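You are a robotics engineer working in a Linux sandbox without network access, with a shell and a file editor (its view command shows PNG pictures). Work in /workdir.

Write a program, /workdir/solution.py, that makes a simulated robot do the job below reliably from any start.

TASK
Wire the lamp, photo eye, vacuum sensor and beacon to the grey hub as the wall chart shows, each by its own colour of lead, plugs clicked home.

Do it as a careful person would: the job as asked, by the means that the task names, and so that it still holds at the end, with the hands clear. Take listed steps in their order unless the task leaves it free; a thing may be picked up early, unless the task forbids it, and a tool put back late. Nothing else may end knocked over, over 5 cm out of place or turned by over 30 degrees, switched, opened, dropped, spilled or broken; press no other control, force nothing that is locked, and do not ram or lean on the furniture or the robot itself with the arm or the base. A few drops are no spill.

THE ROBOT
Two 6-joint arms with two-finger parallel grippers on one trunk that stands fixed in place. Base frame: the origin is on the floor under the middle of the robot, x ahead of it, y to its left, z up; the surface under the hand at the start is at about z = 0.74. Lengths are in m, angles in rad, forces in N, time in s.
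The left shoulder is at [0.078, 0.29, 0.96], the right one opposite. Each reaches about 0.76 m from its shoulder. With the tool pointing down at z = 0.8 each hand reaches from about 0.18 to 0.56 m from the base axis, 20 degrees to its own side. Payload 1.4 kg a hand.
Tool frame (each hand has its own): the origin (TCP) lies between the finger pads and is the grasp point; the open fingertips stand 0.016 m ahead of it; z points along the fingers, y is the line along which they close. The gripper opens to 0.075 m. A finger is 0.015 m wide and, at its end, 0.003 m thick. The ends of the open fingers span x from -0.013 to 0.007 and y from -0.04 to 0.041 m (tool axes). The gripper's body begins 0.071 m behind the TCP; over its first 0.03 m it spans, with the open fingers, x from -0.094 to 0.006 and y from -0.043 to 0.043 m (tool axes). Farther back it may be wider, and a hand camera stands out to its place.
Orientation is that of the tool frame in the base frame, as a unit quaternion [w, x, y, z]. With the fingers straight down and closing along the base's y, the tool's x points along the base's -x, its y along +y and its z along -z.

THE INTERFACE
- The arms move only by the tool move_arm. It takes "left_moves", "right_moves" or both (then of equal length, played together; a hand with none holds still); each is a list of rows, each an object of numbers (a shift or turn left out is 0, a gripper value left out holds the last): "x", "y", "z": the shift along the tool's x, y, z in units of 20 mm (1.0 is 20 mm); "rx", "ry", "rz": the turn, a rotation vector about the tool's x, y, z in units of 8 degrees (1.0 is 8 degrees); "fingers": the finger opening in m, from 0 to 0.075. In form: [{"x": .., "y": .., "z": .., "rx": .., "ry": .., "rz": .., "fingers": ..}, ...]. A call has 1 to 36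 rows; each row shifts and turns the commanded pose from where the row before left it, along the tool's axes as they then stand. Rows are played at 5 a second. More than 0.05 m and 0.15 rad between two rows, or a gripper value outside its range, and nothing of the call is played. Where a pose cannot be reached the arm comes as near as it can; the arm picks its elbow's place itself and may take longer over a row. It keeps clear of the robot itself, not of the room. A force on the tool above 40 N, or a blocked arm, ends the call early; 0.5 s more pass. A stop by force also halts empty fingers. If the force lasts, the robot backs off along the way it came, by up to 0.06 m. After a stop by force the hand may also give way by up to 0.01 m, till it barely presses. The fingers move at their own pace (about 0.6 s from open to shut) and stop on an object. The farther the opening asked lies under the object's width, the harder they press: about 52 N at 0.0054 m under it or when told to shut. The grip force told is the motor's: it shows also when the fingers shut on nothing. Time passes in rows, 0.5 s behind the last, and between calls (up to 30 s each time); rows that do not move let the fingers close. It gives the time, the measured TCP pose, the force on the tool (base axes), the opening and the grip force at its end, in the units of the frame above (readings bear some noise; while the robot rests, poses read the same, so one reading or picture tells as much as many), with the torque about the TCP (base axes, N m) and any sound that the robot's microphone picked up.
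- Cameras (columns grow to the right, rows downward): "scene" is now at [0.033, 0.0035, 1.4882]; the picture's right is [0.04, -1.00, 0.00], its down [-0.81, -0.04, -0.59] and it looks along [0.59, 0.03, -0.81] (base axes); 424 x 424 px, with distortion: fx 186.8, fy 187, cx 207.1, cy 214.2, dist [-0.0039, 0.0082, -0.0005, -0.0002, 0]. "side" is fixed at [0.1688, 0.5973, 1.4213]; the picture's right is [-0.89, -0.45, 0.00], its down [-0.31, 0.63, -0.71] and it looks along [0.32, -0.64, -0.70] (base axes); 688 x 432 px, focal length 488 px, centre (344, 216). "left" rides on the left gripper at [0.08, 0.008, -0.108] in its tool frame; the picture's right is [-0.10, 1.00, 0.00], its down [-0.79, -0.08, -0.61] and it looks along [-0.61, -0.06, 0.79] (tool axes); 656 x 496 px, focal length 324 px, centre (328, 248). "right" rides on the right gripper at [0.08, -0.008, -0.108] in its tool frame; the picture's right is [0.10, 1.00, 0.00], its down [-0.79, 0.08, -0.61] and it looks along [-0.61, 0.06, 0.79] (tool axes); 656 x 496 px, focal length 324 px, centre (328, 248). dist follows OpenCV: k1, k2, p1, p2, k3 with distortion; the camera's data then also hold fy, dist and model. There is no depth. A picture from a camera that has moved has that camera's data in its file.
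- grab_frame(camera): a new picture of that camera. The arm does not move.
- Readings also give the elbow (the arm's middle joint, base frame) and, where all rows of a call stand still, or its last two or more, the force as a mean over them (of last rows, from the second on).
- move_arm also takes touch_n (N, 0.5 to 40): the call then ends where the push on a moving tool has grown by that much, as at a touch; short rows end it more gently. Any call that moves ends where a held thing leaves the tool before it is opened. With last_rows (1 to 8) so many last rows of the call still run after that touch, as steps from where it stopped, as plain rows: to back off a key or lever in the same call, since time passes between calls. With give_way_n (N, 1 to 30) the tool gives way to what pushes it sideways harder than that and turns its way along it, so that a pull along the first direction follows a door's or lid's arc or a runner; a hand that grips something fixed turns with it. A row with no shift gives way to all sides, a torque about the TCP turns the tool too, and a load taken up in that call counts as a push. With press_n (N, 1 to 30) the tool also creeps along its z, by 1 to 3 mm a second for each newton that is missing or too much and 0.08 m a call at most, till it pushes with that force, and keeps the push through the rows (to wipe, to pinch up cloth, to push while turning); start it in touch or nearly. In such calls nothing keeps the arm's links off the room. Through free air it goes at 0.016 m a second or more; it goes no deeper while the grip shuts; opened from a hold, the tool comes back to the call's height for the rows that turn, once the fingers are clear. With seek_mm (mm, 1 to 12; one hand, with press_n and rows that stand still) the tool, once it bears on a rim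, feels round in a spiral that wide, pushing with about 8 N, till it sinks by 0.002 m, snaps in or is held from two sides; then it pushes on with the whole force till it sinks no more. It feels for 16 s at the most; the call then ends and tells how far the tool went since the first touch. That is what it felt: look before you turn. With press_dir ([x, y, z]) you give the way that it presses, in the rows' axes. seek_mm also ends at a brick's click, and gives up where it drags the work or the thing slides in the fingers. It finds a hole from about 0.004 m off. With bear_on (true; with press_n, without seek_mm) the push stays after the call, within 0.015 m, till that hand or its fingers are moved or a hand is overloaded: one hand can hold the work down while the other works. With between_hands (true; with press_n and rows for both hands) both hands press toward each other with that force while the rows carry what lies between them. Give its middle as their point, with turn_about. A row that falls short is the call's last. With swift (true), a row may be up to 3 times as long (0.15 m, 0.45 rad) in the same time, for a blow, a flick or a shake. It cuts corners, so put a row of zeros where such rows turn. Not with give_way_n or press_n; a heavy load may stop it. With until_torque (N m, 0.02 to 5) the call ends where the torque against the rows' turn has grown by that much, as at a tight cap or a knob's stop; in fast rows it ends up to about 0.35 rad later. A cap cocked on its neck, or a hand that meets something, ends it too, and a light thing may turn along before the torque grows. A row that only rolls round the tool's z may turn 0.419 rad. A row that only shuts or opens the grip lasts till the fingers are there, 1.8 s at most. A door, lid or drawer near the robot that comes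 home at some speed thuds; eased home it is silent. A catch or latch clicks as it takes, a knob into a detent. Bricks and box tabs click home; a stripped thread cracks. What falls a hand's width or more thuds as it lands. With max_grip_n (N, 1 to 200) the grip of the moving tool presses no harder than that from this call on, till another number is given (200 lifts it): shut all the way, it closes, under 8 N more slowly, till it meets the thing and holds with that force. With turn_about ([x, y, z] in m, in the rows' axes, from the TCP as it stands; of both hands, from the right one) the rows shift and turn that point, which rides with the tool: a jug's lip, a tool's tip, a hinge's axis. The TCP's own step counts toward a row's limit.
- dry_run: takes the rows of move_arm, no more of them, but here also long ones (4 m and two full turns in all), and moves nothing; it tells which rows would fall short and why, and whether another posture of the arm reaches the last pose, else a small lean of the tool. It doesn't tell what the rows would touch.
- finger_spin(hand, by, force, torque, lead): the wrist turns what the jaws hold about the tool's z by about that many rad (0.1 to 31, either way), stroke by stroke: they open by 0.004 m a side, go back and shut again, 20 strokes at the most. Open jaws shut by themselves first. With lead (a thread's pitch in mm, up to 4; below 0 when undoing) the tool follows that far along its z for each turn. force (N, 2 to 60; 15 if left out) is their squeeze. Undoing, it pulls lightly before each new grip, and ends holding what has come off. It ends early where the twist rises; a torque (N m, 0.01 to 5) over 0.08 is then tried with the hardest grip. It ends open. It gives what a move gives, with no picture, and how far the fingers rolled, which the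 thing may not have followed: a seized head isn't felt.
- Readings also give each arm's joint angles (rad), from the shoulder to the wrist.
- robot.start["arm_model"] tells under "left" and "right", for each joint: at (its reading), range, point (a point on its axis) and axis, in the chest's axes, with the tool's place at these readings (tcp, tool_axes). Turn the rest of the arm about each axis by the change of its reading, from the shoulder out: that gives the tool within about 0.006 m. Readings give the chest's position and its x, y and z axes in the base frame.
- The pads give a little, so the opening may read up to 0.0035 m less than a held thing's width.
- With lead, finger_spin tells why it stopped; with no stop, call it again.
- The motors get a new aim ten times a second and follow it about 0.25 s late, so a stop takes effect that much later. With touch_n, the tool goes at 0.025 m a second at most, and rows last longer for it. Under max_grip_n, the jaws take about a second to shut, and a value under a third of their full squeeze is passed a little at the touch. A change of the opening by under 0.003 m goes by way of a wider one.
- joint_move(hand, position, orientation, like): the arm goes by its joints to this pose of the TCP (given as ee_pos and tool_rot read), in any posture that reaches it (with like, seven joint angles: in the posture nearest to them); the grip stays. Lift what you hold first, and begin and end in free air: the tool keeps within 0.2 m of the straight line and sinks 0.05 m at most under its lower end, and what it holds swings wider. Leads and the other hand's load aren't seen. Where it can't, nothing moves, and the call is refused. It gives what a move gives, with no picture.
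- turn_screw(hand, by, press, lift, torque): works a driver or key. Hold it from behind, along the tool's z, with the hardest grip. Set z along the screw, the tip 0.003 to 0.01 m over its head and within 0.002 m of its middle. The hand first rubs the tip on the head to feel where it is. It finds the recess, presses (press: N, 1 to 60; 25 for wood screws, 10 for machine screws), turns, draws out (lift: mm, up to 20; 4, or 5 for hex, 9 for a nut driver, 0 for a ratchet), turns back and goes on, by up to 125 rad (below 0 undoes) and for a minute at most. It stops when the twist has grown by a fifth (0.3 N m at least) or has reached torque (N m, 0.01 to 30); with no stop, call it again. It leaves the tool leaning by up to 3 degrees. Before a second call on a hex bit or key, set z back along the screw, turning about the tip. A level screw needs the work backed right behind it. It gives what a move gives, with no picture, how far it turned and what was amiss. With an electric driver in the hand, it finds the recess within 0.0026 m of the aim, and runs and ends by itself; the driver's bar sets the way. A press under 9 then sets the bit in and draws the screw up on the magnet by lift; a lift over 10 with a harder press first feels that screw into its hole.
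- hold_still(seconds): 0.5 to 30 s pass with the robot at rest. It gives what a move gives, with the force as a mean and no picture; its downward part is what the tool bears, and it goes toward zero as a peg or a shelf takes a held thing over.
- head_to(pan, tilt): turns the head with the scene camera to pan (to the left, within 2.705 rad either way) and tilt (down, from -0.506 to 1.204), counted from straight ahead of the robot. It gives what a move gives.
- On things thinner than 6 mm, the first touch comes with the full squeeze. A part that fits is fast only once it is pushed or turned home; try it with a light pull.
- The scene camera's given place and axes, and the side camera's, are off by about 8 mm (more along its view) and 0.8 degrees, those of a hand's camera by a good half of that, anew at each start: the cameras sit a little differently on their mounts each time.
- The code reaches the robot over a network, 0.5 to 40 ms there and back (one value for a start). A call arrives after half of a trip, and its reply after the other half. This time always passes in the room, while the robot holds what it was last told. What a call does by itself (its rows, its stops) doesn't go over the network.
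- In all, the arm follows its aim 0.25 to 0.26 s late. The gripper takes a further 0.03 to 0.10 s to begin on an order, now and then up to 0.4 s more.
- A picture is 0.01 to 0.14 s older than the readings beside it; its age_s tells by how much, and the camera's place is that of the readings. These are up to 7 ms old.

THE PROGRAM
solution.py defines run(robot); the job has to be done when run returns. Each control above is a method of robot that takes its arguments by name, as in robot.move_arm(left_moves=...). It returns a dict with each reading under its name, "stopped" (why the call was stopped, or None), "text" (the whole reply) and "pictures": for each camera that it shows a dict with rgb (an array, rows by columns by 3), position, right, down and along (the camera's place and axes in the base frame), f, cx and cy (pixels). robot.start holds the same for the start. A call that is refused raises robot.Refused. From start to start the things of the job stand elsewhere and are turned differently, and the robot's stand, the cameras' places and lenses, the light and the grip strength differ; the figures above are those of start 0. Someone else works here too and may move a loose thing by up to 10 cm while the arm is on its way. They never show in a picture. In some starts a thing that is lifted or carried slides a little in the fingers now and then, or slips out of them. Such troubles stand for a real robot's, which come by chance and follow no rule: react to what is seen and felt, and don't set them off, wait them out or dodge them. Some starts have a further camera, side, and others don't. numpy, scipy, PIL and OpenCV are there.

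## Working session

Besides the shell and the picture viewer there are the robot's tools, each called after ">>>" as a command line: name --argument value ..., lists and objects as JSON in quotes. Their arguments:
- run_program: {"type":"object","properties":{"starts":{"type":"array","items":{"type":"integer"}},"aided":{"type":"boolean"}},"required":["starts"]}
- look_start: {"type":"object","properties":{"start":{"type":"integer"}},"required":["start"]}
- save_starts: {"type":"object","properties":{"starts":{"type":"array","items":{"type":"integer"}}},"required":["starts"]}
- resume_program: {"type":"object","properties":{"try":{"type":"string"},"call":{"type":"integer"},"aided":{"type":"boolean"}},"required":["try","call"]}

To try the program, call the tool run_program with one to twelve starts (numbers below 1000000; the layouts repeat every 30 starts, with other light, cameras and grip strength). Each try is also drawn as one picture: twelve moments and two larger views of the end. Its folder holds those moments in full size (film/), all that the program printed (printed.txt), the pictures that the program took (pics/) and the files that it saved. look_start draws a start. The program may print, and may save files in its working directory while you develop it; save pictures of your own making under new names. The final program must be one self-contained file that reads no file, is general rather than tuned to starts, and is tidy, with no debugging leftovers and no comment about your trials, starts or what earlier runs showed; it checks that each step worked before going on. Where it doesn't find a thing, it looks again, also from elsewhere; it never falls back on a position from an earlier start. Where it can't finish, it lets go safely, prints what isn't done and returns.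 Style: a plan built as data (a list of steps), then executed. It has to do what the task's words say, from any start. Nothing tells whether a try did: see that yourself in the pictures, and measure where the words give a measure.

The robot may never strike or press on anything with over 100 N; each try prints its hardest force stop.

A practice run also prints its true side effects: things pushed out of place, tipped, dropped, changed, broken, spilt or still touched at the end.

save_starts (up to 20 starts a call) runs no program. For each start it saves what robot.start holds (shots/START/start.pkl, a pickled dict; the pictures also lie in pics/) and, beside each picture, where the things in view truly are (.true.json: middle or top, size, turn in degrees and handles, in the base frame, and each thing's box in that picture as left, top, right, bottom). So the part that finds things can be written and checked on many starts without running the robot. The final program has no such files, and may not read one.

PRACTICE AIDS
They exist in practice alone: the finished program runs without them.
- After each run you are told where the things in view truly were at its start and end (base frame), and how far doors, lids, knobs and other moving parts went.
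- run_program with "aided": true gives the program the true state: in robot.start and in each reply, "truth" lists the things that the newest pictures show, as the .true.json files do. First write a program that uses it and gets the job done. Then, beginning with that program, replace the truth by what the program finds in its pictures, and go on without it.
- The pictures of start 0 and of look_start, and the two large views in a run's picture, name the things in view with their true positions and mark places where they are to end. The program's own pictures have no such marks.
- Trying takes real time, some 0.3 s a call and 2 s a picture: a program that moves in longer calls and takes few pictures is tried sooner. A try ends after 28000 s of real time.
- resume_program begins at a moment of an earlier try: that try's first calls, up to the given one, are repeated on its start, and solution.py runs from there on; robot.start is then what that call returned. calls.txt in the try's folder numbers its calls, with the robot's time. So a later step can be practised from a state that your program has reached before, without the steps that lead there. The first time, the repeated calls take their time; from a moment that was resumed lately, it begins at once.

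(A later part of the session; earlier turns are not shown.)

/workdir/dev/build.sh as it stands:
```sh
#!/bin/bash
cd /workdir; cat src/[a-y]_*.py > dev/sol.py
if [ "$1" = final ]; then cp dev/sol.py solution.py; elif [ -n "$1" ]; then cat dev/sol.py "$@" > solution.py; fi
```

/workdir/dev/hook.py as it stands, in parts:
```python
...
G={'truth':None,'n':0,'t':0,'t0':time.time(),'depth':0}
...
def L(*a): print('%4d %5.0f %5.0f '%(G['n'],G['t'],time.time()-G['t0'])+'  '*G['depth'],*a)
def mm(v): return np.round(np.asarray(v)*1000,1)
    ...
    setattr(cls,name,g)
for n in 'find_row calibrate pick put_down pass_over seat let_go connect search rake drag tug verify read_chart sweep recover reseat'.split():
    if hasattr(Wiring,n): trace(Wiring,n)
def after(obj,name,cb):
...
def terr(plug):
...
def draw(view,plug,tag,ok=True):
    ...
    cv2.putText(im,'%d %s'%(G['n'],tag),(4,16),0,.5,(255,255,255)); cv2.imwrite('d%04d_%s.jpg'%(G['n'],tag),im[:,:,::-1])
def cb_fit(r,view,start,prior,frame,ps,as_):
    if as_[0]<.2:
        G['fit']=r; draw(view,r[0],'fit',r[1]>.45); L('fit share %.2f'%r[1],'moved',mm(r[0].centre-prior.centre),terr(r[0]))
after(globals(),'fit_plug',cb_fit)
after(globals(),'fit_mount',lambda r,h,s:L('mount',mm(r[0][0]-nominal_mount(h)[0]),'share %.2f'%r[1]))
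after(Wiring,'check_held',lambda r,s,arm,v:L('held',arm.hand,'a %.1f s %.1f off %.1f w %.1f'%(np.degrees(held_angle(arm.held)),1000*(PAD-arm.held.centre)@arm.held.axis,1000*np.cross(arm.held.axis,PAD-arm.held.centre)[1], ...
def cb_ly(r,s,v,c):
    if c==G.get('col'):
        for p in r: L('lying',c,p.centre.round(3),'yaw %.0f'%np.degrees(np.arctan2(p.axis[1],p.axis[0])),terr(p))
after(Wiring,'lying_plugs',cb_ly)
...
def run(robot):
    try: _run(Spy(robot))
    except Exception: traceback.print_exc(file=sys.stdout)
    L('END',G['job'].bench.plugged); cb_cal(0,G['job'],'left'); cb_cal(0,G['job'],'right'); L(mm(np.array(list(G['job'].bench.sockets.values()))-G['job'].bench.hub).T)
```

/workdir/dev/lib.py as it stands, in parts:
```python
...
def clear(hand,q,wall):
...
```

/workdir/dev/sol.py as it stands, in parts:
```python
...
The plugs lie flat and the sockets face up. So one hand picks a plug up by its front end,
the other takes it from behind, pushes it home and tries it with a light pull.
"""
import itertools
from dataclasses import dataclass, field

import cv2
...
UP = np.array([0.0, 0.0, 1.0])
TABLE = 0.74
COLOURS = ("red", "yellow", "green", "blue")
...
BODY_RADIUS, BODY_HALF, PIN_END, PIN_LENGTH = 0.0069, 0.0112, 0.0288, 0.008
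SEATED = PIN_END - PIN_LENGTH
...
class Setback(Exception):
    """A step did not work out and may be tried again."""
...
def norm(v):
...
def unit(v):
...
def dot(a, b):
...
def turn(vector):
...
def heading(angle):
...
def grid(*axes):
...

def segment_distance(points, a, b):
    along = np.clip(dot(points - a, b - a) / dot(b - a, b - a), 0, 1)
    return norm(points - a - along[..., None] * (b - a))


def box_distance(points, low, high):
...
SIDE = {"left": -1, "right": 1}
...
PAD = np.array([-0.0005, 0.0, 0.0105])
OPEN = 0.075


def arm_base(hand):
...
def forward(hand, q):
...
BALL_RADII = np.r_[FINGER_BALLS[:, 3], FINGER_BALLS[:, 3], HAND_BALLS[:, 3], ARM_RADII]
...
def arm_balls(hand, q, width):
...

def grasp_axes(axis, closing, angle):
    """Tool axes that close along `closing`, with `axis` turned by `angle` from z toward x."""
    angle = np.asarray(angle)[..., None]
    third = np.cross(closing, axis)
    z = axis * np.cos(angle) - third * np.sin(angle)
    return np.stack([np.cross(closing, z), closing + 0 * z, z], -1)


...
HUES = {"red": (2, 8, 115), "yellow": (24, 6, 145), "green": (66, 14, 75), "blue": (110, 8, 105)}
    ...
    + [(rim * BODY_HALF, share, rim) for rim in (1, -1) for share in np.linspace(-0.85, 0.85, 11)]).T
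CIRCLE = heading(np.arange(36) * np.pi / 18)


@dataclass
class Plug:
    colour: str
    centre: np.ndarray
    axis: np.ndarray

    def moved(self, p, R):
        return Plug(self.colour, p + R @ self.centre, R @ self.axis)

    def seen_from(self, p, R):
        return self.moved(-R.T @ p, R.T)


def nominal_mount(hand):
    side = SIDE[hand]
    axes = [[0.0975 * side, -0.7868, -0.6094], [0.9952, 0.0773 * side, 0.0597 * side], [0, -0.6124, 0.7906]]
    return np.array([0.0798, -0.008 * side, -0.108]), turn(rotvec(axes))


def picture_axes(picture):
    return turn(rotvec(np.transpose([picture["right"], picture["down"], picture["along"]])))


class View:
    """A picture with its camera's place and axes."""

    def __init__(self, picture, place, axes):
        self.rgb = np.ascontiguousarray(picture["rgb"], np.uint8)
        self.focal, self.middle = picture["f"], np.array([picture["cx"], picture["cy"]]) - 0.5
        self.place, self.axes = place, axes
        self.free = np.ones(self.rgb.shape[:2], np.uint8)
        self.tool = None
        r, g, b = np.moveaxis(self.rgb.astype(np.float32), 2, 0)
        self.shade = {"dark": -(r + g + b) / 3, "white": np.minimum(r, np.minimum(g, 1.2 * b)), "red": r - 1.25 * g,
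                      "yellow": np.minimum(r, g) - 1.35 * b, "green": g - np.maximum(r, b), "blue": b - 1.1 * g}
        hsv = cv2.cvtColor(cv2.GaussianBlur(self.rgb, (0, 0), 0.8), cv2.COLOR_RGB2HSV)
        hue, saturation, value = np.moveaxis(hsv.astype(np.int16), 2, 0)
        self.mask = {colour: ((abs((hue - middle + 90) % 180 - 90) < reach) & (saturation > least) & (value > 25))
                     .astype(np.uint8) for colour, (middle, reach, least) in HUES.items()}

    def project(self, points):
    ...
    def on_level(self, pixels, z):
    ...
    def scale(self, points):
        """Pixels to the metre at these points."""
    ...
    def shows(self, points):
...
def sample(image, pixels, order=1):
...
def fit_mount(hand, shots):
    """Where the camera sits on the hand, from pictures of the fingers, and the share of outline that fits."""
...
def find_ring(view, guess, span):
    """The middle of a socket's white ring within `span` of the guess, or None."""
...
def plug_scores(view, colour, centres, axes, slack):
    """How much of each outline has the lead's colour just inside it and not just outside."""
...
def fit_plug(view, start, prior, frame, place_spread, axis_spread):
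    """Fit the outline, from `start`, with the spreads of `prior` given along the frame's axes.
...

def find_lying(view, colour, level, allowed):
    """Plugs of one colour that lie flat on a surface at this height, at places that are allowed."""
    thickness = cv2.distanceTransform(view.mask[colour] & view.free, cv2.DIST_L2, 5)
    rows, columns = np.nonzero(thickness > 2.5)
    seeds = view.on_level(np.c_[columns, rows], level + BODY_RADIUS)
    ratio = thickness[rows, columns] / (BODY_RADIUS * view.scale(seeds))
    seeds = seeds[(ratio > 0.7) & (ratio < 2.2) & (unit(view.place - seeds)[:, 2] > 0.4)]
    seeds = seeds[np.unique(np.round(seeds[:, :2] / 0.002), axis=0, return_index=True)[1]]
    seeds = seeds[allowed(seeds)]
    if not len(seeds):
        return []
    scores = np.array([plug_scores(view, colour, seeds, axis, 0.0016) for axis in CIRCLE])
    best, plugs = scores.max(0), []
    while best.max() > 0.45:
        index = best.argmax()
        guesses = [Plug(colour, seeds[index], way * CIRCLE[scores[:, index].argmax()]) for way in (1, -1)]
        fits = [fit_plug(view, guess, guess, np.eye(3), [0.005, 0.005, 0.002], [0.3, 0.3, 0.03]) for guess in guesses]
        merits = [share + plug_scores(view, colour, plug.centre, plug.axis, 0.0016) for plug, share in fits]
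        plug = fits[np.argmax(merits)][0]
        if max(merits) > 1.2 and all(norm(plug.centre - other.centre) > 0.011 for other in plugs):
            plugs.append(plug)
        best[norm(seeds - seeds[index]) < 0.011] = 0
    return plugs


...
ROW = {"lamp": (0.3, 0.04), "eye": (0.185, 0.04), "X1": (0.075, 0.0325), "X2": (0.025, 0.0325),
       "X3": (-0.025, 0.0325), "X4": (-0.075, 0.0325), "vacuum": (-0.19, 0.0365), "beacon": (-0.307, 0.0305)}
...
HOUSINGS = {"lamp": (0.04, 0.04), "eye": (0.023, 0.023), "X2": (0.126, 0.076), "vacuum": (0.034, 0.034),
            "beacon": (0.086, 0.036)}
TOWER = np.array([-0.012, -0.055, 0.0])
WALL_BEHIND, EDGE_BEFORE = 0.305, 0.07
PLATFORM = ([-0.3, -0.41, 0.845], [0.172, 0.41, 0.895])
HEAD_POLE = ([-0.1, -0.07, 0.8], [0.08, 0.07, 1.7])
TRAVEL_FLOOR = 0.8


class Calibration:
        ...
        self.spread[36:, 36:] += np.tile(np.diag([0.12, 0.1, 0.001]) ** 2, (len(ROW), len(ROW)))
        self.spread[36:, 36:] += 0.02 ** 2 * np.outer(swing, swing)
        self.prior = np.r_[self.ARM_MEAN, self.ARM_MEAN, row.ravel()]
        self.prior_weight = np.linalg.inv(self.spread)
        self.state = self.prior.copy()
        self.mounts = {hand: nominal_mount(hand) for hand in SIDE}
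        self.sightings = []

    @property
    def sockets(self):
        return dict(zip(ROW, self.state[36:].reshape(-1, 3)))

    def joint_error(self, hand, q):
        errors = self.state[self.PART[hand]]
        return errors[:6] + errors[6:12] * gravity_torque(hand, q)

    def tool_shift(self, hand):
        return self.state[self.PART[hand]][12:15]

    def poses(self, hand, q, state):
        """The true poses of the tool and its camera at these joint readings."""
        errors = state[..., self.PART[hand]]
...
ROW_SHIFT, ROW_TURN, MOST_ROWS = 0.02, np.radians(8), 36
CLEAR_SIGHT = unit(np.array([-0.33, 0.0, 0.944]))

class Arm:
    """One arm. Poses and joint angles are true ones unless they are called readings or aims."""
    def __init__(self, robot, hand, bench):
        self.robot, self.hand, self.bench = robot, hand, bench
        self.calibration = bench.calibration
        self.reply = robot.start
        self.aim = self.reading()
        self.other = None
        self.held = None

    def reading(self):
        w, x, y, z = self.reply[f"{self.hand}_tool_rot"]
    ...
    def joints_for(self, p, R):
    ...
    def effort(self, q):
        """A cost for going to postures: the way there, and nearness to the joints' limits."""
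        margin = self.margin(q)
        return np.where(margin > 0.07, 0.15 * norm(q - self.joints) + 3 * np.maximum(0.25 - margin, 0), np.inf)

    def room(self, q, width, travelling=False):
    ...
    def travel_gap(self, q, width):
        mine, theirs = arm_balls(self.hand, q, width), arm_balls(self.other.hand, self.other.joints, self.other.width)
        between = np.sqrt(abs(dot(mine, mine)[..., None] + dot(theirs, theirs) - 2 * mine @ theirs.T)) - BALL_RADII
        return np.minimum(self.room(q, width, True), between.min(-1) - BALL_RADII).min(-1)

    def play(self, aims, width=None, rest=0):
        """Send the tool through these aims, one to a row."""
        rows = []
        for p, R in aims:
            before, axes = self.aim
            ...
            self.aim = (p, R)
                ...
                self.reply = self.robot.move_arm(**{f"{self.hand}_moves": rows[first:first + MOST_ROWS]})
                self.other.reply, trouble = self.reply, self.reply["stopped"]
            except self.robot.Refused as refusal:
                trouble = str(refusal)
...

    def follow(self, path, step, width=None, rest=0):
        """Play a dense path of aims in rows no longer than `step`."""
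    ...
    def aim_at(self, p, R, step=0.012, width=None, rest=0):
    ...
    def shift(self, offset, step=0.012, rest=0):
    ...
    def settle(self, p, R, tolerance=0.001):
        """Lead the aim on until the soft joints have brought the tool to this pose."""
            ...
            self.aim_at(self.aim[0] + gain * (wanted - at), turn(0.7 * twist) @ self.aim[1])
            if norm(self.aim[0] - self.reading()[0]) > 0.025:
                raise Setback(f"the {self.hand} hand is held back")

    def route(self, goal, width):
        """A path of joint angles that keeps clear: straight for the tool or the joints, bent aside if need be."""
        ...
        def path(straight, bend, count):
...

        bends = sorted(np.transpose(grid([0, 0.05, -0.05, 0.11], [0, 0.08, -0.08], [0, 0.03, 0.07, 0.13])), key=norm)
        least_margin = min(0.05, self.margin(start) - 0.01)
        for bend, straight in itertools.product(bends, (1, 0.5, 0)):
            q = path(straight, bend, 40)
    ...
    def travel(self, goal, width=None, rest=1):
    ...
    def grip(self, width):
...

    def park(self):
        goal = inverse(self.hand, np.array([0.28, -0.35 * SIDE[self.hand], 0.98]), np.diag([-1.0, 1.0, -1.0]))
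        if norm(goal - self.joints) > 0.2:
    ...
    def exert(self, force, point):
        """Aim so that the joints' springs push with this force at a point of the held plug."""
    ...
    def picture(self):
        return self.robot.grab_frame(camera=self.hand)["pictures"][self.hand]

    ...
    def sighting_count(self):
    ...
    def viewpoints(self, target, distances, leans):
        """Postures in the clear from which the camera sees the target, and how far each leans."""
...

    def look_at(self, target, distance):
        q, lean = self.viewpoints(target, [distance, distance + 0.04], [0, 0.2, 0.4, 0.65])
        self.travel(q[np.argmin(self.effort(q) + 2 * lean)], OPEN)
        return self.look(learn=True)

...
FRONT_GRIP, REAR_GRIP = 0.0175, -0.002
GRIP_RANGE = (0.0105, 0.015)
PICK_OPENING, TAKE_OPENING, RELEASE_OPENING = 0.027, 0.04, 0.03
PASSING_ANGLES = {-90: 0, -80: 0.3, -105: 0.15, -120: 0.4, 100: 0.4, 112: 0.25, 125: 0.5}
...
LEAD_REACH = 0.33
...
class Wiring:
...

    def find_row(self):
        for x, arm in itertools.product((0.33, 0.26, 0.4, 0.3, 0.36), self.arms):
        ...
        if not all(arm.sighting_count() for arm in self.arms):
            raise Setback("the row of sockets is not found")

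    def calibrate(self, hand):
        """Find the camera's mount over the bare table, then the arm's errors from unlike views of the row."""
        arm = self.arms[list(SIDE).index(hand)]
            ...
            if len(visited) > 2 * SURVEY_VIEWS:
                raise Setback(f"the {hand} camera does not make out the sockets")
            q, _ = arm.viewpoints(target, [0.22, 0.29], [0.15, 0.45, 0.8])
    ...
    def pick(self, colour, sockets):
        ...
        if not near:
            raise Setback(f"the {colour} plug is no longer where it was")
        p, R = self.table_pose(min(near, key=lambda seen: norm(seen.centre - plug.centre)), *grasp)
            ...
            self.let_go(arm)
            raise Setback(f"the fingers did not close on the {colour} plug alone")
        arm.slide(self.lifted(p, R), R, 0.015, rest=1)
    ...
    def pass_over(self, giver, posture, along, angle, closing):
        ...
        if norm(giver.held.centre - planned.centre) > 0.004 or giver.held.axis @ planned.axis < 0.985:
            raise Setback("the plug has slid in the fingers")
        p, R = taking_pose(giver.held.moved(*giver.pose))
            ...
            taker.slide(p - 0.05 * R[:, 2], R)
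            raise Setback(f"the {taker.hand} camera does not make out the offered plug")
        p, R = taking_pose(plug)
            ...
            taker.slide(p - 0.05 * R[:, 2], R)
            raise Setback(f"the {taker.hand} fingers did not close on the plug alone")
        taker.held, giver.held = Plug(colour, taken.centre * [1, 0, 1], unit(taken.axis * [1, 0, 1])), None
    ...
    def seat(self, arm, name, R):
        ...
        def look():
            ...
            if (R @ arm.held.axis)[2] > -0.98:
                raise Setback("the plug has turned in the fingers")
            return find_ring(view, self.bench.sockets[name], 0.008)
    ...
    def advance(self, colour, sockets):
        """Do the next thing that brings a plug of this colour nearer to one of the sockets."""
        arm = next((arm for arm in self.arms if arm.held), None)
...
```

View /tmp/m.png

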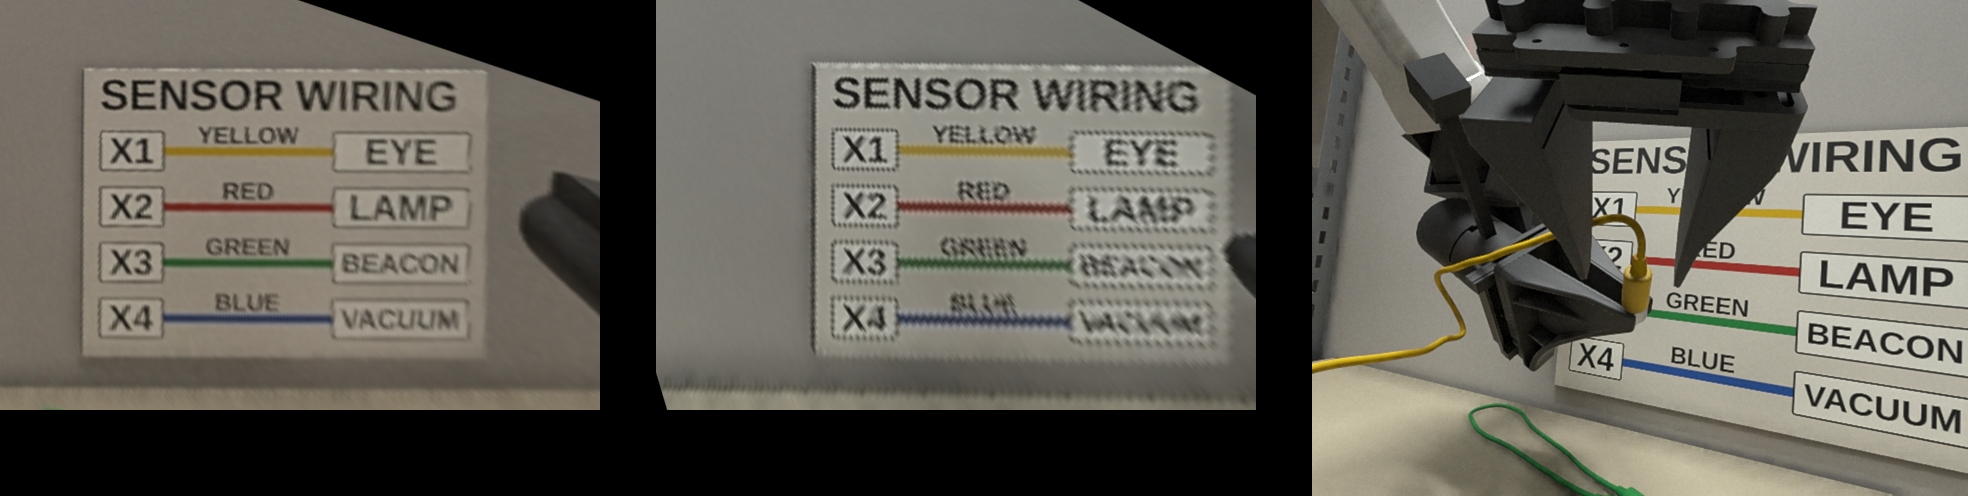

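```bash
cd /workdir && cp -r src src_v1 && python3 - <<'EOF'
import re
def sub(path,a,b,n=1):
    s=open(path).read(); assert a in s,(path,a); open(path,'w').write(s.replace(a,b,n))
sub('src/a_core.py','''the other takes it from behind, pushes it home and tries it with a light pull.''','''the other takes it from behind and pushes it into its socket until it clicks.''')
# ---- vision
sub('src/b_vision.py','''        self.mask = {colour: ((abs((hue - middle + 90) % 180 - 90) < reach) & (saturation > least) & (value > 25))
                     .astype(np.uint8) for colour, (middle, reach, least) in HUES.items()}
''','''        self.mask = {}
        for colour, (middle, reach, least) in HUES.items():
            tint = saturation * ((abs((hue - middle + 90) % 180 - 90) < reach) & (value > 25))
            over_gleams = cv2.morphologyEx(np.uint8(tint > least), cv2.MORPH_CLOSE, np.ones((9, 9)))
            self.mask[colour] = over_gleams & (tint > 0.6 * least)
''')
s=open('src/b_vision.py').read()
s=s[:s.index('def find_lying')]+'''def track_plug(view, expected, reach, swing, place_spread, axis_spread):
    """Find a plug near where it is expected, turned about the vertical by up to `swing`; None if it is not there."""
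    steps = np.arange(-reach, reach + 1e-4, 0.001)
    shifts = np.transpose(grid(steps, steps, [0])) @ view.axes.T
    angles = np.arange(-swing, swing + 1e-4, 0.1)
    axes = turn(np.outer(angles, UP)) @ expected.axis
    scores = np.array([plug_scores(view, expected.colour, expected.centre + shifts, axis, 0.0013) for axis in axes])
    k, j = np.unravel_index(np.argmax(scores - 8 * norm(shifts) - 0.2 * abs(angles)[:, None]), scores.shape)
    guess = Plug(expected.colour, expected.centre + shifts[j], axes[k])
    plug, share = fit_plug(view, guess, expected, np.eye(3), place_spread, axis_spread)
    return plug if share > 0.45 and scores[k, j] > 0.4 else None


def thick_places(view, colour):
    """Places on the table in front of which this colour shows about as thick as a plug."""
    thickness = cv2.distanceTransform(view.mask[colour] & view.free, cv2.DIST_L2, 5)
    rows, columns = np.nonzero(thickness > 2.5)
    places = view.on_level(np.c_[columns, rows], TABLE + BODY_RADIUS)
    ratio = thickness[rows, columns] / (BODY_RADIUS * view.scale(places))
    return thinned(places[(ratio > 0.7) & (ratio < 2.2) & (unit(view.place - places)[:, 2] > 0.4)], 0.002)


def find_lying(view, colour, seeds):
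    """Plugs of one colour that lie flat on the table at some of these places."""
    if not len(seeds):
        return []
    scores = np.array([plug_scores(view, colour, seeds, axis, 0.0016) for axis in CIRCLE])
    best, plugs = scores.max(0), []
    while best.max() > 0.45:
        index = best.argmax()
        guesses = [Plug(colour, seeds[index], way * CIRCLE[scores[:, index].argmax()]) for way in (1, -1)]
        fits = [fit_plug(view, guess, guess, np.eye(3), *LYING_SPREADS) for guess in guesses]
        merits = [share + plug_scores(view, colour, plug.centre, plug.axis, 0.0016) for plug, share in fits]
        plug = fits[np.argmax(merits)][0]
        if max(merits) > 1.2 and all(norm(plug.centre - other.centre) > 0.011 for other in plugs):
            plugs.append(plug)
        best[norm(seeds - seeds[index]) < 0.011] = 0
    return plugs


def find_cable(view, colour):
    """Places on the table where a lead runs straight with nothing beside it, and its directions there."""
    mask = view.mask[colour] & view.free
    thickness = cv2.distanceTransform(mask, cv2.DIST_L2, 5)
    rows, columns = np.nonzero((thickness > 1) & (thickness >= cv2.dilate(thickness, None)))
    places = thinned(view.on_level(np.c_[columns, rows], TABLE + 0.004), 0.008)
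    places = places[unit(view.place - places)[:, 2] > 0.7]
    runs = places[:, None, None] + CIRCLE[:18, None] * np.linspace(-0.012, 0.012, 9)[:, None]
    depth = sample(thickness, view.project(runs)).min(-1)
    directions = CIRCLE[depth.argmax(1)]
    along, across = grid([-0.006, 0, 0.006], np.r_[-16:-5:2, 6:17:2] / 1000)
    flanks = places[:, None] + directions[:, None] * along[:, None] + np.cross(UP, directions)[:, None] * across[:, None]
    good = (depth.max(1) > 0.5) & (sample(sum(view.mask.values()), view.project(flanks), 0).mean(1) < 0.04)
    return places[good], directions[good]


def lettering(ink):
    """Writing cut to its bounds and blurred, as a vector of unit length."""
    x, y, width, height = cv2.boundingRect(np.uint8(ink > 0.5 * ink.max()))
    pattern = cv2.resize(np.float32(ink[y:y + height + 1, x:x + width + 1]), (96, 24), interpolation=cv2.INTER_AREA)
    pattern = cv2.GaussianBlur(pattern, (0, 0), 2).ravel()
    return unit(pattern - pattern.mean())


def chart_rows(view, middle):
    """For each coloured line on the wall chart that shows in full, the writing at its two ends."""
    rise, left = np.mgrid[0.2:-0.2:-0.001, 0.3:-0.3:-0.001]
    pixels = view.project(middle + np.stack([0 * left, left, rise], -1))
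    dark, shown, rows = sample(view.shade["dark"], pixels), sample(view.free, pixels, 0), {}
    for colour in COLOURS:
        line = cv2.morphologyEx(np.uint8(sample(view.mask[colour], pixels, 0)), cv2.MORPH_OPEN, np.ones((3, 41)))
        x, y, length, height = cv2.boundingRect(line)
        y += height // 2
        band = np.s_[y - 14:y + 15]
        if 150 < length < 190 and height < 20 and shown[band, x - 60:x + length + 132].sum() == 29 * (length + 192):
            boxes = dark[band, x - 57:x - 6], dark[band, x + length + 6:x + length + 130]
            rows[colour] = [lettering(np.maximum(box - np.percentile(box, 20), 0)) for box in boxes]
    return rows


def read_words(patterns, words):
    """Tell which of the words each pattern of writing is."""
    drawn = {word: lettering(cv2.putText(np.zeros((80, 400), np.uint8), word.upper(), (10, 60),
                                         cv2.FONT_HERSHEY_SIMPLEX, 2, 255, 6)) for word in words}
    return max(itertools.permutations(words), key=lambda order: sum(drawn[w] @ p for w, p in zip(order, patterns)))
'''
s=s.replace('CIRCLE = heading(np.arange(36) * np.pi / 18)\n','CIRCLE = heading(np.arange(36) * np.pi / 18)\nLYING_SPREADS = ([0.005, 0.005, 0.002], [0.3, 0.3, 0.03])\n')
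open('src/b_vision.py','w').write(s)
sub('src/a_core.py','def segment_distance','''def thinned(points, spacing):
    return points[np.unique(np.round(points[:, :2] / spacing), axis=0, return_index=True)[1]]


def segment_distance''')
# ---- world
s=open('src/c_world.py').read()
s=s[:s.index('@dataclass\nclass Bench')]+'''@dataclass
class Bench:
    """What is known of the bench: the row, the plugs that stand in it, and what was last seen and heard."""
    calibration: Calibration = field(default_factory=Calibration)
    plugged: dict = field(default_factory=dict)
    lying: list = field(default_factory=list)
    views: list = field(default_factory=list)
    heard: set = field(default_factory=set)

    @property
    def sockets(self):
        return self.calibration.sockets

    @property
    def hub(self):
        return (self.sockets["X2"] + self.sockets["X3"]) / 2

    def housing_distance(self, points, names=HOUSINGS):
        return np.minimum.reduce([box_distance(points - self.sockets[name], [-0.047, -HOUSINGS[name][0], -0.1],
                                               [0.023, HOUSINGS[name][1], 0]) for name in names])

    def tower_distance(self, points):
        foot = self.sockets["beacon"] + TOWER
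        return segment_distance(points, foot, foot + 0.065 * UP) - 0.018

    def plugged_distance(self, points, height=0.04):
        gaps = [segment_distance(points, self.sockets[name], self.sockets[name] + height * UP) for name in self.plugged]
        return np.minimum.reduce(gaps + [np.ones(points.shape[:-1])]) - BODY_RADIUS

    def distance(self, points, travelling=False):
        """How far points are from all that is fixed, the table aside. Travel also keeps over the leads."""
        gaps = [box_distance(points, *PLATFORM), box_distance(points, *HEAD_POLE)]
        if not self.calibration.sightings:
            return np.minimum.reduce(gaps + [points[..., 2] - 0.85, 0.51 - points[..., 0], 0.46 - points[..., 1]])
        gaps += [self.hub[0] + WALL_BEHIND - points[..., 0], self.hub[1] + 0.52 - points[..., 1],
                 self.tower_distance(points)]
        if travelling:
            return np.minimum.reduce(gaps + [points[..., 2] - TRAVEL_FLOOR, self.plugged_distance(points, 0.05) - 0.023])
        return np.minimum.reduce(gaps + [self.housing_distance(points), self.plugged_distance(points)])

    def in_the_open(self, view, places):
        """Whether places are on the table, with nothing coloured that is fixed between them and the camera."""
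        sight = places[:, None] + unit(view.place - places)[:, None] * np.arange(-0.01, 0.2, 0.005)[:, None]
        gaps = [self.housing_distance(sight, ("lamp", "eye", "vacuum")) + 0.003,
                self.tower_distance(sight), self.plugged_distance(sight) - 0.003]
        on_table = box_distance((places - self.hub)[:, :2], [-EDGE_BEFORE, -0.58], [WALL_BEHIND + 0.01, 0.47]) < 0
        return on_table & (np.minimum.reduce(gaps).min(1) > 0)

    def plug_places(self, view, colour):
        places = thick_places(view, colour)
        return places[self.in_the_open(view, places)]

    def note(self, view):
        """Bring what is known of the loose plugs up to date, and give those that this view shows."""
        self.views = self.views[-11:] + [view]
        seen = [plug for colour in COLOURS for plug in find_lying(view, colour, self.plug_places(view, colour))]
        kept = [old for old in self.lying if all(norm(old.centre - new.centre) > 0.012 for new in seen)
                and self.covered(old.centre + 0.004 * CIRCLE, [old.colour]).any()]
        self.lying = []
        for colour in COLOURS:
            loose = 2 - list(self.plugged.values()).count(colour)
            self.lying += [plug for plug in seen + kept if plug.colour == colour][:loose]
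        return seen

    def covered(self, points, colours=COLOURS):
        """Whether a lead lay at each of these points when it was last in sight."""
        answer = np.zeros(points.shape[:-1], bool)
        for view in self.views:
            pixels = view.project(points)
            shown = (sample(view.free, pixels, 0) > 0) & (unit(view.place - points)[..., 2] > 0.5)
            answer = np.where(shown, sum(sample(view.mask[colour], pixels, 0) for colour in colours) > 0, answer)
        return answer

    def lying_distance(self, points, apart_from):
        """How far points are from the loose plugs, save the one at the given place."""
        gaps = [segment_distance(points, plug.centre - 0.007 * plug.axis, plug.centre + 0.017 * plug.axis)
                for plug in self.lying if norm(plug.centre - apart_from) > 0.006]
        return np.minimum.reduce(gaps + [np.ones(points.shape[:-1])]) - BODY_RADIUS

    def within_reach(self, colour, centres, axes):
        """Whether the lead is long enough for its loose plug to be at these poses."""
        fixed = [self.sockets[name] + 0.08 * UP for name, lead in self.plugged.items() if lead == colour]
        return norm(centres - 0.06 * axes - fixed[0]) < LEAD_REACH if fixed else np.ones(centres.shape[:-1], bool)
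'''
s=s.replace('TRAVEL_FLOOR = 0.8\n','TRAVEL_FLOOR, OVER_LEADS = 0.8, 0.87\nLEAD_REACH = 0.29\n')
open('src/c_world.py','w').write(s)
# ---- arm
f='src/d_arm.py'
sub(f,'''        self.held = None

''','''        self.held = self.gripped = None
        self.setbacks, self.dice = 0, np.random.default_rng(0)

''')
sub(f,'''    @property
    def pose(self):''','''    @property
    def lag(self):
        return norm(self.aim[0] - self.reading()[0])

    @property
    def pose(self):''')
sub(f,'''        """A cost for going to postures: the way there, and nearness to the joints' limits."""
        margin = self.margin(q)
        return np.where(margin > 0.07, 0.15 * norm(q - self.joints) + 3 * np.maximum(0.25 - margin, 0), np.inf)
''','''        """A cost for going to postures: the way there, nearness to the joints' limits, and variety after setbacks."""
        margin = self.margin(q)
        cost = 0.15 * norm(q - self.joints) + 3 * np.maximum(0.25 - margin, 0)
        return np.where(margin > 0.07, cost + 0.3 * min(self.setbacks, 4) * self.dice.random(cost.shape), np.inf)
''')
sub(f,'''                self.other.reply, trouble = self.reply, self.reply["stopped"]
''','''                self.other.reply, trouble = self.listen(self.reply), self.reply["stopped"]
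''')
sub(f,'''    def play(self''','''    def listen(self, reply):
        for line in reply["text"].splitlines():
            self.bench.heard |= {sound for sound in ("snap", "pop") if line.startswith("heard") and sound in line}
        return reply

    def play(self''')
sub(f,'''            if norm(self.aim[0] - self.reading()[0]) > 0.025:
                raise Setback(f"the {self.hand} hand is held back")

    def route''','''            if self.lag > 0.025:
                self.aim_at(*self.reading())
                raise Setback(f"the {self.hand} hand is held back")

    def route''')
sub(f,'''        bends = sorted(np.transpose(grid([0, 0.05, -0.05, 0.11], [0, 0.08, -0.08], [0, 0.03, 0.07, 0.13])), key=norm)
        least_margin = min(0.05, self.margin(start) - 0.01)
        for bend, straight in itertools.product(bends, (1, 0.5, 0)):''','''        lowest = (arm_balls(self.hand, path(1, 0, 6)[1:-1], width)[..., 2] - BALL_RADII).min()
        lift = np.clip(OVER_LEADS - lowest, 0, min(0.06, 0.15 * norm(goal - start)))
        bends = np.transpose(grid([0, 0.05, -0.05, 0.11], [0, 0.08, -0.08], sorted({0, lift, 0.03, 0.07, 0.13})))
        least_margin = min(0.05, self.margin(np.array([start, goal])).min() - 0.01)
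        for bend, straight in itertools.product(bends[np.argsort(norm(bends - lift * UP))], (1, 0.5, 0)):''')
sub(f,'''        if norm(self.aim[0] - self.reading()[0]) > 0.025:
            self.aim_at(*self.reading())
            raise''','''        if self.lag > 0.025:
            self.follow((path[0][::-1], path[1][::-1]), 0.025)
            raise''')
sub(f,'''    def park(self):''','''    def take(self, plug):
        """Close on a plug that is at this pose, and tell whether the fingers hold just that."""
        local = plug.seen_from(*self.pose)
        self.grip(0)
        if GRIP_RANGE[0] < self.width < GRIP_RANGE[1]:
            self.held = self.gripped = Plug(plug.colour, local.centre * [1, 0, 1], unit(local.axis * [1, 0, 1]))
        return self.held is not None

    def check_held(self, view):
        """Measure how the plug sits between the fingers: about as it was gripped, unless it has clearly slid."""
        if self.width < GRIP_RANGE[0]:
            raise Setback("the plug has left the fingers")
        p, R = view.tool
        slide, sink, tip = grid(np.arange(-9, 10) * 0.0015, np.arange(-4, 5) * 0.0015, np.arange(-8, 9) * 0.08)
        tipped = turn(np.outer(tip, [0, 1, 0]))
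        axes = tipped @ self.gripped.axis
        centres = PAD + tipped @ (self.gripped.centre - PAD) + slide[:, None] * axes + sink[:, None] * np.cross(axes, [0, 1, 0])
        scores = plug_scores(view, self.held.colour, p + centres @ R.T, axes @ R.T, 0.0011)
        scores -= 5 * abs(slide) + 15 * abs(sink) + 0.3 * abs(tip)
        near, far = np.argmax(scores - (tip != 0) - (np.hypot(slide, sink) > 0.004)), scores.argmax()
        slid = scores[far] > scores[near] + 0.08
        guess = Plug(self.held.colour, centres[far if slid else near], axes[far if slid else near]).moved(p, R)
        prior, tip_spread = (guess, 0.08) if slid else (self.gripped.moved(p, R), 0.02)
        plug, share = fit_plug(view, guess, prior, R, [0.0012, 0.0003, 0.0012], [tip_spread, 0.006, tip_spread])
        if share > 0.5:
            self.held = plug.seen_from(p, R)
            self.gripped = self.held if slid else self.gripped

    def park(self):''')
sub(f,'''return self.robot.grab_frame(camera=self.hand)["pictures"][self.hand]''','''return self.listen(self.robot.grab_frame(camera=self.hand))["pictures"][self.hand]''')
sub(f,'''    def look_at(self, target, distance):
        q, lean = self.viewpoints(target, [distance, distance + 0.04], [0, 0.2, 0.4, 0.65])
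        self.travel(q[np.argmin(self.effort(q) + 2 * lean)], OPEN)
''','''    def look_at(self, target, distance, like=None):
        """Look down on a place, if wanted from a posture like the given one."""
        self.other.park()
        q, lean = self.viewpoints(target, [distance, distance + 0.04], [0, 0.2, 0.4, 0.65])
        self.travel(q[np.argmin(self.effort(q) + 2 * lean + (0 if like is None else 0.6 * norm(q - like)))], OPEN)
''')
sub(f,'CLEAR_SIGHT =','GRIP_RANGE = (0.0105, 0.015)\nCLEAR_SIGHT =')
EOF
cat > src/e_job.py <<'EOF'


# ---------------------------------------------------------------- choosing poses

FRONT_GRIP, REAR_GRIP, GRIP_SPACING = 0.0175, -0.002, 0.0195
PICK_OPENING, TAKE_OPENING, RELEASE_OPENING = 0.027, 0.04, 0.03
# Angles in degrees from the fingers' direction to the plug's, toward the camera, and what each costs.
PASSING_ANGLES = {-105: 0, -90: 0.1, -120: 0.25, 90: 0.25, 105: 0.3, 120: 0.8}
SHIFTING_ANGLES = {-55: 0.4, -70: 0.1, -90: 0, -120: 0.2, 60: 0.4, 90: 0.1, 115: 0.5}
SEATING_ANGLES = {0: 0, 15: 0.05, -15: 0.4, 30: 0.5, -28: 0.7, -40: 1.0}


@dataclass
class TableGrasp:
    """A way to have the fingers round a lying plug."""
    cost: float
    arm: Arm
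    plug: Plug
    along: float
    opening: float
    angle: float
    roll: float

    def pose(self):
        yaw = np.arctan2(self.plug.axis[1], self.plug.axis[0])
        R = grasp_axes(heading(yaw), closing_line(yaw, heading(yaw), self.roll + np.pi * (self.angle > 0)), self.angle)
        return self.plug.centre + self.along * heading(yaw) - R @ PAD, R


def spare_room(gaps, balls, centre, growth):
    """The least gap, after an allowance that grows with the distance from the work."""
    return (gaps - growth * np.clip(norm(balls - centre) - 0.02, 0, 0.2)).min(-1)


def closing_line(yaw, axis, roll):
    level = np.cross(UP, heading(yaw))
    return level * np.cos(roll)[..., None] + np.cross(axis, level) * np.sin(roll)[..., None]


def held_angle(plug):
    return np.arctan2(plug.axis[0], plug.axis[2])


def held_along(plug):
    return (PAD - plug.centre) @ plug.axis


def plug_in_hand(colour, angle, along):
    axis = np.array([np.sin(angle), 0, np.cos(angle)])
    return Plug(colour, PAD - along * axis, axis)


def lifted(p, R):
    back = p - 0.025 * R[..., 2]
    return back + UP * np.maximum(TRAVEL_FLOOR + 0.035 - back[..., 2:], 0.02)


def table_grasp(arm, plug, along, angles, opening=PICK_OPENING):
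    """The cheapest grasp at one place along a lying plug."""
    angle, roll = np.radians(grid(list(angles), [0, 8, -8, 16, -16, 24, -24, 32, -32]))
    p, R = TableGrasp(0, arm, plug, along, opening, angle, roll).pose()
    q = arm.joints_for(p, R)
    cost = np.maximum(arm.effort(q), arm.effort(arm.joints_for(lifted(p, R), R))) + 8 * roll ** 2
    cost += np.repeat(list(angles.values()), len(angle) // len(angles))
    balls = arm_balls(arm.hand, q, opening)
    over_table = np.where(BALL_RADII > 0.006, balls[..., 2] - TABLE, 1)
    gaps = np.minimum.reduce([arm.bench.distance(balls), arm.bench.lying_distance(balls, plug.centre), over_table])
    spare = spare_room(gaps - BALL_RADII, balls, plug.centre + along * plug.axis, 0.06)
    cost += np.where(spare > -0.0035, 200 * np.maximum(0.003 - spare, 0), np.inf)
    best = cost.argmin()
    return TableGrasp(cost[best], arm, plug, along, opening, angle[best], roll[best])


def clutter(bench, plug, along, opening=PICK_OPENING):
    """The share of the ground between a plug and the outsides of the open fingers that leads cover."""
    out = np.arange(0.008, opening / 2 + 0.005, 0.001)
    s, across = grid(np.linspace(-0.007, 0.007, 8), np.r_[-out, out])
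    points = plug.centre + np.outer(along + s, plug.axis) + np.outer(across, np.cross(UP, plug.axis))
    others = bench.covered(points, [colour for colour in COLOURS if colour != plug.colour])
    return np.mean(others | bench.covered(points, [plug.colour]) & (abs(across) > 0.011))


def seating_pose(arm, held, name):
    """The cheapest turn of the hand about the plug in this socket: cost and tool axes."""
    socket = arm.bench.sockets[name]
    upright = Rotation.align_vectors([-UP], [held.axis])[0].as_matrix()
    R = turn(np.outer(np.arange(72) * np.pi / 36, UP)) @ upright
    p = socket + SEATED * UP - R @ held.centre
    q, above = arm.joints_for(p, R), arm.joints_for(p + 0.06 * UP, R)
    cost = np.maximum(arm.effort(q), arm.effort(above)) - 0.1 * norm(q - arm.joints) + 0.1 * R[:, 0, 0]
    spare = np.minimum.reduce([spare_room(arm.room(at, RELEASE_OPENING), arm_balls(arm.hand, at, RELEASE_OPENING), socket, 0.06)
                               for at in (q, above)])
    cost += np.where(spare > 0.002, 100 * np.maximum(0.01 - spare, 0), np.inf)
    return cost.min(), R[cost.argmin()]


def seating_costs(arm, sockets):
    """For each angle at which the arm could hold a plug to seat it in one of the sockets, the cost."""
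    costs = {angle: cost + min(seating_pose(arm, plug_in_hand(None, np.radians(angle), REAR_GRIP), name)[0] + extra
                               for name, extra in sockets.items()) for angle, cost in SEATING_ANGLES.items()}
    return {angle: cost for angle, cost in costs.items() if np.isfinite(cost)}


def passing_costs(giver, sockets):
    """For each angle at which the giver could hold a plug, the cost of getting it seated by the other hand."""
    def misfit(angle, spread):
        return np.inf if angle > 0 and spread < 100 else 0.025 * abs(spread - 105)

    seating = seating_costs(giver.other, sockets)
    return {angle: cost + min((onward + misfit(angle, abs(angle) + other) for other, onward in seating.items()), default=np.inf)
            for angle, cost in PASSING_ANGLES.items()}


def turning_cost(giver, plug):
    """Plugs are passed on pointing to the giver's side; turning one that way drags its lead about."""
    return 0.4 * np.arccos(np.clip(plug.axis @ heading(np.radians(-70 * SIDE[giver.hand])), -1, 1))


def taking_way(p, R):
    """The taker comes down on the lead from above, then forward along it."""
    return [p - 0.05 * R[..., 2] + 0.05 * UP, p - 0.04 * R[..., 2] + 0.006 * UP, p - 0.022 * R[..., 2], p]


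def plan_passing(giver, sockets):
    """The giver's posture, and the taker's place along the plug, angle and line of closing; None if there is no way.

    The giver stays steep, so that the lead cannot come to lie on it.
    """
    bench, taker, held = giver.bench, giver.other, giver.held
    now, angles = held.moved(*giver.pose), seating_costs(taker, sockets)
    along = min(REAR_GRIP, held_along(held) - GRIP_SPACING)
    if not angles or along < -0.009:
        return None
    behind, y, z, yaw, dip = grid([0.02, 0.07, 0.12, 0.17], np.linspace(-0.16, 0.16, 5), [0.89, 0.92, 0.95],
                                  np.radians(np.arange(0, 360, 15)), np.radians([0, 10, 20, 30, 40]))
    place, axis = np.c_[bench.hub[0] + behind, y, z], heading(yaw) * np.cos(dip)[:, None] - np.outer(np.sin(dip), UP)
    rolls = np.radians(np.arange(-45, 46, 15)) + np.pi * (held_angle(held) > 0)
    R = grasp_axes(axis[:, None], closing_line(yaw[:, None], axis[:, None], rolls), held_angle(held))
    giving = giver.joints_for(place[:, None] - R @ held.centre, R)
    giving_cost = giver.effort(giving) + np.where(R[..., 2, 2] < -0.62, 1.5 * R[..., 2, 2], np.inf)
    giving_cost += (3 * norm((place - now.centre)[:, :2]) + 5 * abs(z - 0.925) + 6 * np.maximum(0.11 - behind, 0)
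                    + 0.3 * np.arccos(np.clip(heading(yaw) @ now.axis, -1, 1)))[:, None]
    good = np.isfinite(giving_cost).any(1) & bench.within_reach(held.colour, place, axis)
    place, axis, yaw, giving, giving_cost = (values[good] for values in (place, axis, yaw, giving, giving_cost))
    tilt, angle = np.radians(grid([0, 15, -15, 30, -30, 180, 165, 195, 150, 210], list(angles)))
    R = grasp_axes(axis[:, None], closing_line(yaw[:, None], axis[:, None], tilt), angle)
    way = [taker.joints_for(p, R) for p in taking_way((place + along * axis)[:, None] - R @ PAD, R)]
    taking_cost = np.maximum(taker.effort(way[0]), taker.effort(way[-1])) + 1.5 * R[..., 2, 2] + 1.5 * np.sin(tilt) ** 2
    taking_cost += np.tile(list(angles.values()), len(tilt) // len(angles))
    cost = giving_cost[:, :, None] + taking_cost[:, None]
    choices = np.argwhere(np.isfinite(cost))
    choices = choices[np.argsort(cost[tuple(choices.T)])]
    stages = [(0.013, way[-1], TAKE_OPENING), (0.013, way[-1], 0.013), (RELEASE_OPENING, way[-1], 0.013)]
    for batch in np.array_split(choices[:40000], 100):
        for giver_width, taking, taker_width in stages + [(0.013, q, TAKE_OPENING) for q in way[:-1]]:
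            k, g, t = batch.T
            mine, theirs = arm_balls(giver.hand, giving[k, g], giver_width), arm_balls(taker.hand, taking[k, t], taker_width)
            room = np.minimum(bench.distance(mine, True), bench.distance(theirs, True)) - BALL_RADII
            batch = batch[(spare_room(gaps_between(mine, theirs), mine, place[k, None], 0.12) > 0.0025) & (room.min(-1) > 0.012)]
        for k, g, t in batch:
            return giving[k, g], along, angle[t], R[k, t, :, 1]
    return None


def plan_laying(arm, sockets):
    """Where to lay the held plug so that it is easy to pick up for passing on."""
    bench, now = arm.bench, arm.held.moved(*arm.pose)
    givers = {giver: passing_costs(giver, sockets) for giver in (arm, arm.other)}
    angle = np.degrees(held_angle(arm.held))
    angles = {np.copysign(np.clip(abs(angle), 58, 125), angle): 0}
    options = []
    for x, y, yaw in zip(*grid([0.08, 0.12, 0.16], np.linspace(-0.2, 0.2, 9), np.arange(12) * np.pi / 6)):
        plug = Plug(now.colour, np.array([bench.hub[0] + x, y, TABLE + BODY_RADIUS]), heading(yaw))
        grasp = table_grasp(arm, plug, held_along(arm.held), angles)
        if np.isfinite(grasp.cost) and bench.within_reach(plug.colour, plug.centre, plug.axis):
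            grasp.cost += 3 * norm(plug.centre - now.centre) + 0.5 * np.arccos(np.clip(plug.axis @ now.axis, -1, 1))
            grasp.cost += crowding(bench, plug.centre + 0.01 * plug.axis, plug.colour)
            grasp.cost += min(8, *(table_grasp(giver, plug, FRONT_GRIP, costs).cost + turning_cost(giver, plug)
                                   for giver, costs in givers.items()))
            options.append(grasp)
    return min(options, key=lambda grasp: grasp.cost, default=None)


def crowding(bench, place, colour):
    """A cost for the other leads round a place on the table."""
    around = place + np.arange(0.004, 0.04, 0.004)[:, None, None] * CIRCLE
    return 15 * bench.covered(around, [other for other in COLOURS if other != colour]).mean()
EOF
cat > src/f_job.py <<'EOF'


# ---------------------------------------------------------------- the job

PORTS, DEVICES = ("X1", "X2", "X3", "X4"), ("lamp", "eye", "vacuum", "beacon")
SURVEY_VIEWS, MOST_STEPS = 10, 45
PUSHES = (11, 20, 27)
SHIFTING_COST, DRAGGING_COST = 4.5, 9


class Wiring:
    def __init__(self, robot):
        self.bench = Bench()
        self.arms = [Arm(robot, hand, self.bench) for hand in SIDE]
        self.arms[0].other, self.arms[1].other = self.arms[::-1]
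        self.chart = {}
        self.last_known = {}
        self.tried = []

    @property
    def holder(self):
        return next((arm for arm in self.arms if arm.held), None)

    def missing(self):
        return [(colour, name) for colour, ends in self.chart.items() for name in ends if name not in self.bench.plugged]

    # ---- getting to know the bench

    def find_row(self):
        for x, arm in itertools.product((0.33, 0.26, 0.4, 0.3, 0.36), self.arms):
            if arm.sighting_count() == 0:
                known = bool(self.bench.calibration.sightings)
                with suppress(Setback):
                    arm.look_at(self.bench.hub * [known, 1, 1] + [x - 0.33 * known, -0.07 * SIDE[arm.hand], 0], 0.29)
        if not all(arm.sighting_count() for arm in self.arms):
            raise Setback("the row of sockets is not found")

    def calibrate(self, hand):
        """Find the camera's mount over the bare table, then the arm's errors from unlike views of the row."""
        arm = self.arms[list(SIDE).index(hand)]
        arm.other.park()
        best = 0
        for across in (0.22, 0.1, 0.3):
            above = np.array([min(self.bench.hub[0] + 0.1, 0.47), self.bench.hub[1] - across * SIDE[hand], 0.88])
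            with suppress(Setback):
                arm.travel(arm.joints_for(above, FINGERS_DOWN))
            shots = []
            for width in (0.012, 0.04, OPEN):
                arm.grip(width)
                shots.append((arm.picture(), arm.width))
            mount, share = fit_mount(hand, shots)
            if share > best:
                best, self.bench.calibration.mounts[hand] = share, mount
            if best > 0.6:
                break
        target = self.bench.hub + [0.02, -0.04 * SIDE[hand], 0]
        visited = [arm.joints]
        while arm.sighting_count() < SURVEY_VIEWS:
            if len(visited) > 3 * SURVEY_VIEWS:
                raise Setback(f"the {hand} camera does not make out the sockets")
            q, _ = arm.viewpoints(target, [0.22, 0.29], [0.15, 0.45, 0.8])
            novelty = norm(q[:, None] - np.array(visited)).min(1)
            visited.append(q[np.argmax(novelty - 0.45 * norm(q - arm.joints))])
            with suppress(Setback):
                arm.travel(visited[-1])
                self.bench.note(arm.look(learn=True))

    def read_chart(self):
        middle, rows = np.array([self.bench.hub[0] + WALL_BEHIND, self.bench.hub[1], 0.93]), {}
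        for rise, arm in itertools.product((0, 0.05, -0.07, 0.1), self.arms):
            with suppress(Setback):
                arm.other.park()
                q, _ = arm.viewpoints(middle + rise * UP, [0.32, 0.38], [0.9, 1.1, 1.3])
                R = forward(arm.hand, q)[1]
                arm.travel(q[np.argmin(arm.effort(q) - 2 * (R @ CLEAR_SIGHT)[:, 0] + 2 * abs(R[:, 2, 1]))], OPEN)
                rows = chart_rows(arm.look(), middle) | rows
            if len(rows) == len(COLOURS):
                left, right = zip(*rows.values())
                self.chart = dict(zip(rows, zip(read_words(left, PORTS), read_words(right, DEVICES))))
                return
        raise Setback("the wall chart cannot be read")

    def look_down_on(self, place):
        """A view of a place by whichever hand can get one."""
        near, far = sorted(self.arms, key=lambda arm: norm(place - arm_base(arm.hand)) + 0.3 * norm(place - arm.pose[0]))
        try:
            return near.look_at(place, 0.26)
        except Setback:
            return far.look_at(place, 0.26)

    def inspect(self):
        """Look whether the plugs that were seated still stand in their sockets."""
        self.bench.heard.discard("pop")
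        views = []
        for name in [name for name in ROW if name in self.bench.plugged]:
            socket, colour = self.bench.sockets[name], self.bench.plugged[name]
            body = socket + 0.004 * CIRCLE + np.linspace(0.014, 0.03, 5)[:, None, None] * UP

            def seen():
                return any(sample(view.mask[colour] & view.free, view.project(body)).mean() > 0.65 for view in views)

            for offset in ([0, -0.04, 0], [-0.06, 0.04, 0]):
                if not seen():
                    views.append(self.look_down_on(socket + offset))
            if not seen():
                del self.bench.plugged[name]
                self.last_known[colour] = socket

    # ---- picking a plug up

    def search(self, colour):
        """Look for loose plugs of a colour that lie flat: where they last were, then all over the table."""
        hub = self.bench.hub * [1, 1, 0] + TABLE * UP
        places = [self.last_known[colour] * [1, 1, 0] + TABLE * UP] if colour in self.last_known else []
        places += [plug.centre for plug in self.bench.lying if plug.colour == colour]
        scan = [hub + [x, y, 0] for x in (0.03, 0.2) for y in (0, 0.17, -0.17, 0.34, -0.34)]
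        places += sorted(scan, key=lambda place: norm(place - (places or [hub])[0]))
        suspects = 0
        while places and suspects < 3:
            with suppress(Setback):
                view = self.look_down_on(places.pop(0))
                if plugs := [plug for plug in self.bench.note(view) if plug.colour == colour]:
                    return plugs
                if len(thick := self.bench.plug_places(view, colour)) > 2:
                    self.last_known[colour] = thick[norm(thick - np.median(thick, 0)).argmin()]
                    places.insert(0, self.last_known[colour] + [0.05 * suspects, 0, 0])
                    suspects += 1
        return []

    def doubt(self, grasp):
        """A cost for grasps like those that were tried before."""
        return sum(1 + (old.arm is grasp.arm) + (old.along == grasp.along) for old in self.tried
                   if norm(old.plug.centre - grasp.plug.centre) < 0.012)

    def pick(self, colour, sockets):
        plugs, options = self.search(colour), []
        for arm in self.arms:
            passing = passing_costs(arm, sockets)
            for plug, (opening, tight) in itertools.product(plugs, ((PICK_OPENING, 0), (0.021, 0.5))):
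                ways = [(along, passing, extra + turning_cost(arm, plug)) for along, extra in ((FRONT_GRIP, 0), (0.0145, 0.6))]
                for along, angles, extra in ways + [(along, SHIFTING_ANGLES, SHIFTING_COST) for along in (0.003, -0.006)]:
                    grasp = table_grasp(arm, plug, along, angles, opening)
                    grasp.cost += extra + tight + 10 * clutter(self.bench, plug, along, opening) + self.doubt(grasp)
                    options.append(grasp)
        grasp = min(options, key=lambda option: option.cost, default=None)
        if grasp:
            self.last_known[colour] = grasp.plug.centre
        if not grasp or grasp.cost > DRAGGING_COST:
            return self.drag(colour)
        self.tried.append(grasp)
        arm, (p, R) = grasp.arm, grasp.pose()

        def look_again(view, place_spread):
            plug = track_plug(view, grasp.plug, 0.012, 0.2, place_spread, LYING_SPREADS[1])
            if plug is None:
                raise Setback(f"the {colour} plug is no longer where it was")
            grasp.plug = plug
            return grasp.pose()

        spread = LYING_SPREADS[0]
        if grasp.angle > 0 or abs(grasp.roll) > 0.2:
            p, R = look_again(arm.look_at(grasp.plug.centre, 0.22, arm.joints_for(p, R)), spread)
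            spread = [0.001, 0.001, 0.004]
        self.hover(grasp)
        p, R = look_again(arm.look(), spread)
        self.descend(grasp)
        if not arm.take(grasp.plug):
            raise Setback(f"the fingers did not close on the {colour} plug alone")
        self.bench.lying = [plug for plug in self.bench.lying if norm(plug.centre - grasp.plug.centre) > 0.01]
        arm.slide(lifted(p, R), R, 0.015, rest=1)
        return arm.check_held(arm.look())

    @staticmethod
    def hover(grasp):
        arm, (p, R) = grasp.arm, grasp.pose()
        arm.other.park()
        arm.travel(arm.joints_for(lifted(p, R), R), grasp.opening, rest=0)
        arm.slide(p - 0.025 * R[:, 2], R, 0.02, rest=1)

    @staticmethod
    def descend(grasp):
        arm, (p, R) = grasp.arm, grasp.pose()
        arm.settle(p - 0.017 * R[:, 2], R, 0.0015)
        arm.shift(0.017 * R[:, 2] - 0.004 * UP, 0.006, rest=1)
        if arm.pose[0][2] - p[2] > 0.007:
            raise Setback("the fingers have come down on something")

    def drag(self, colour):
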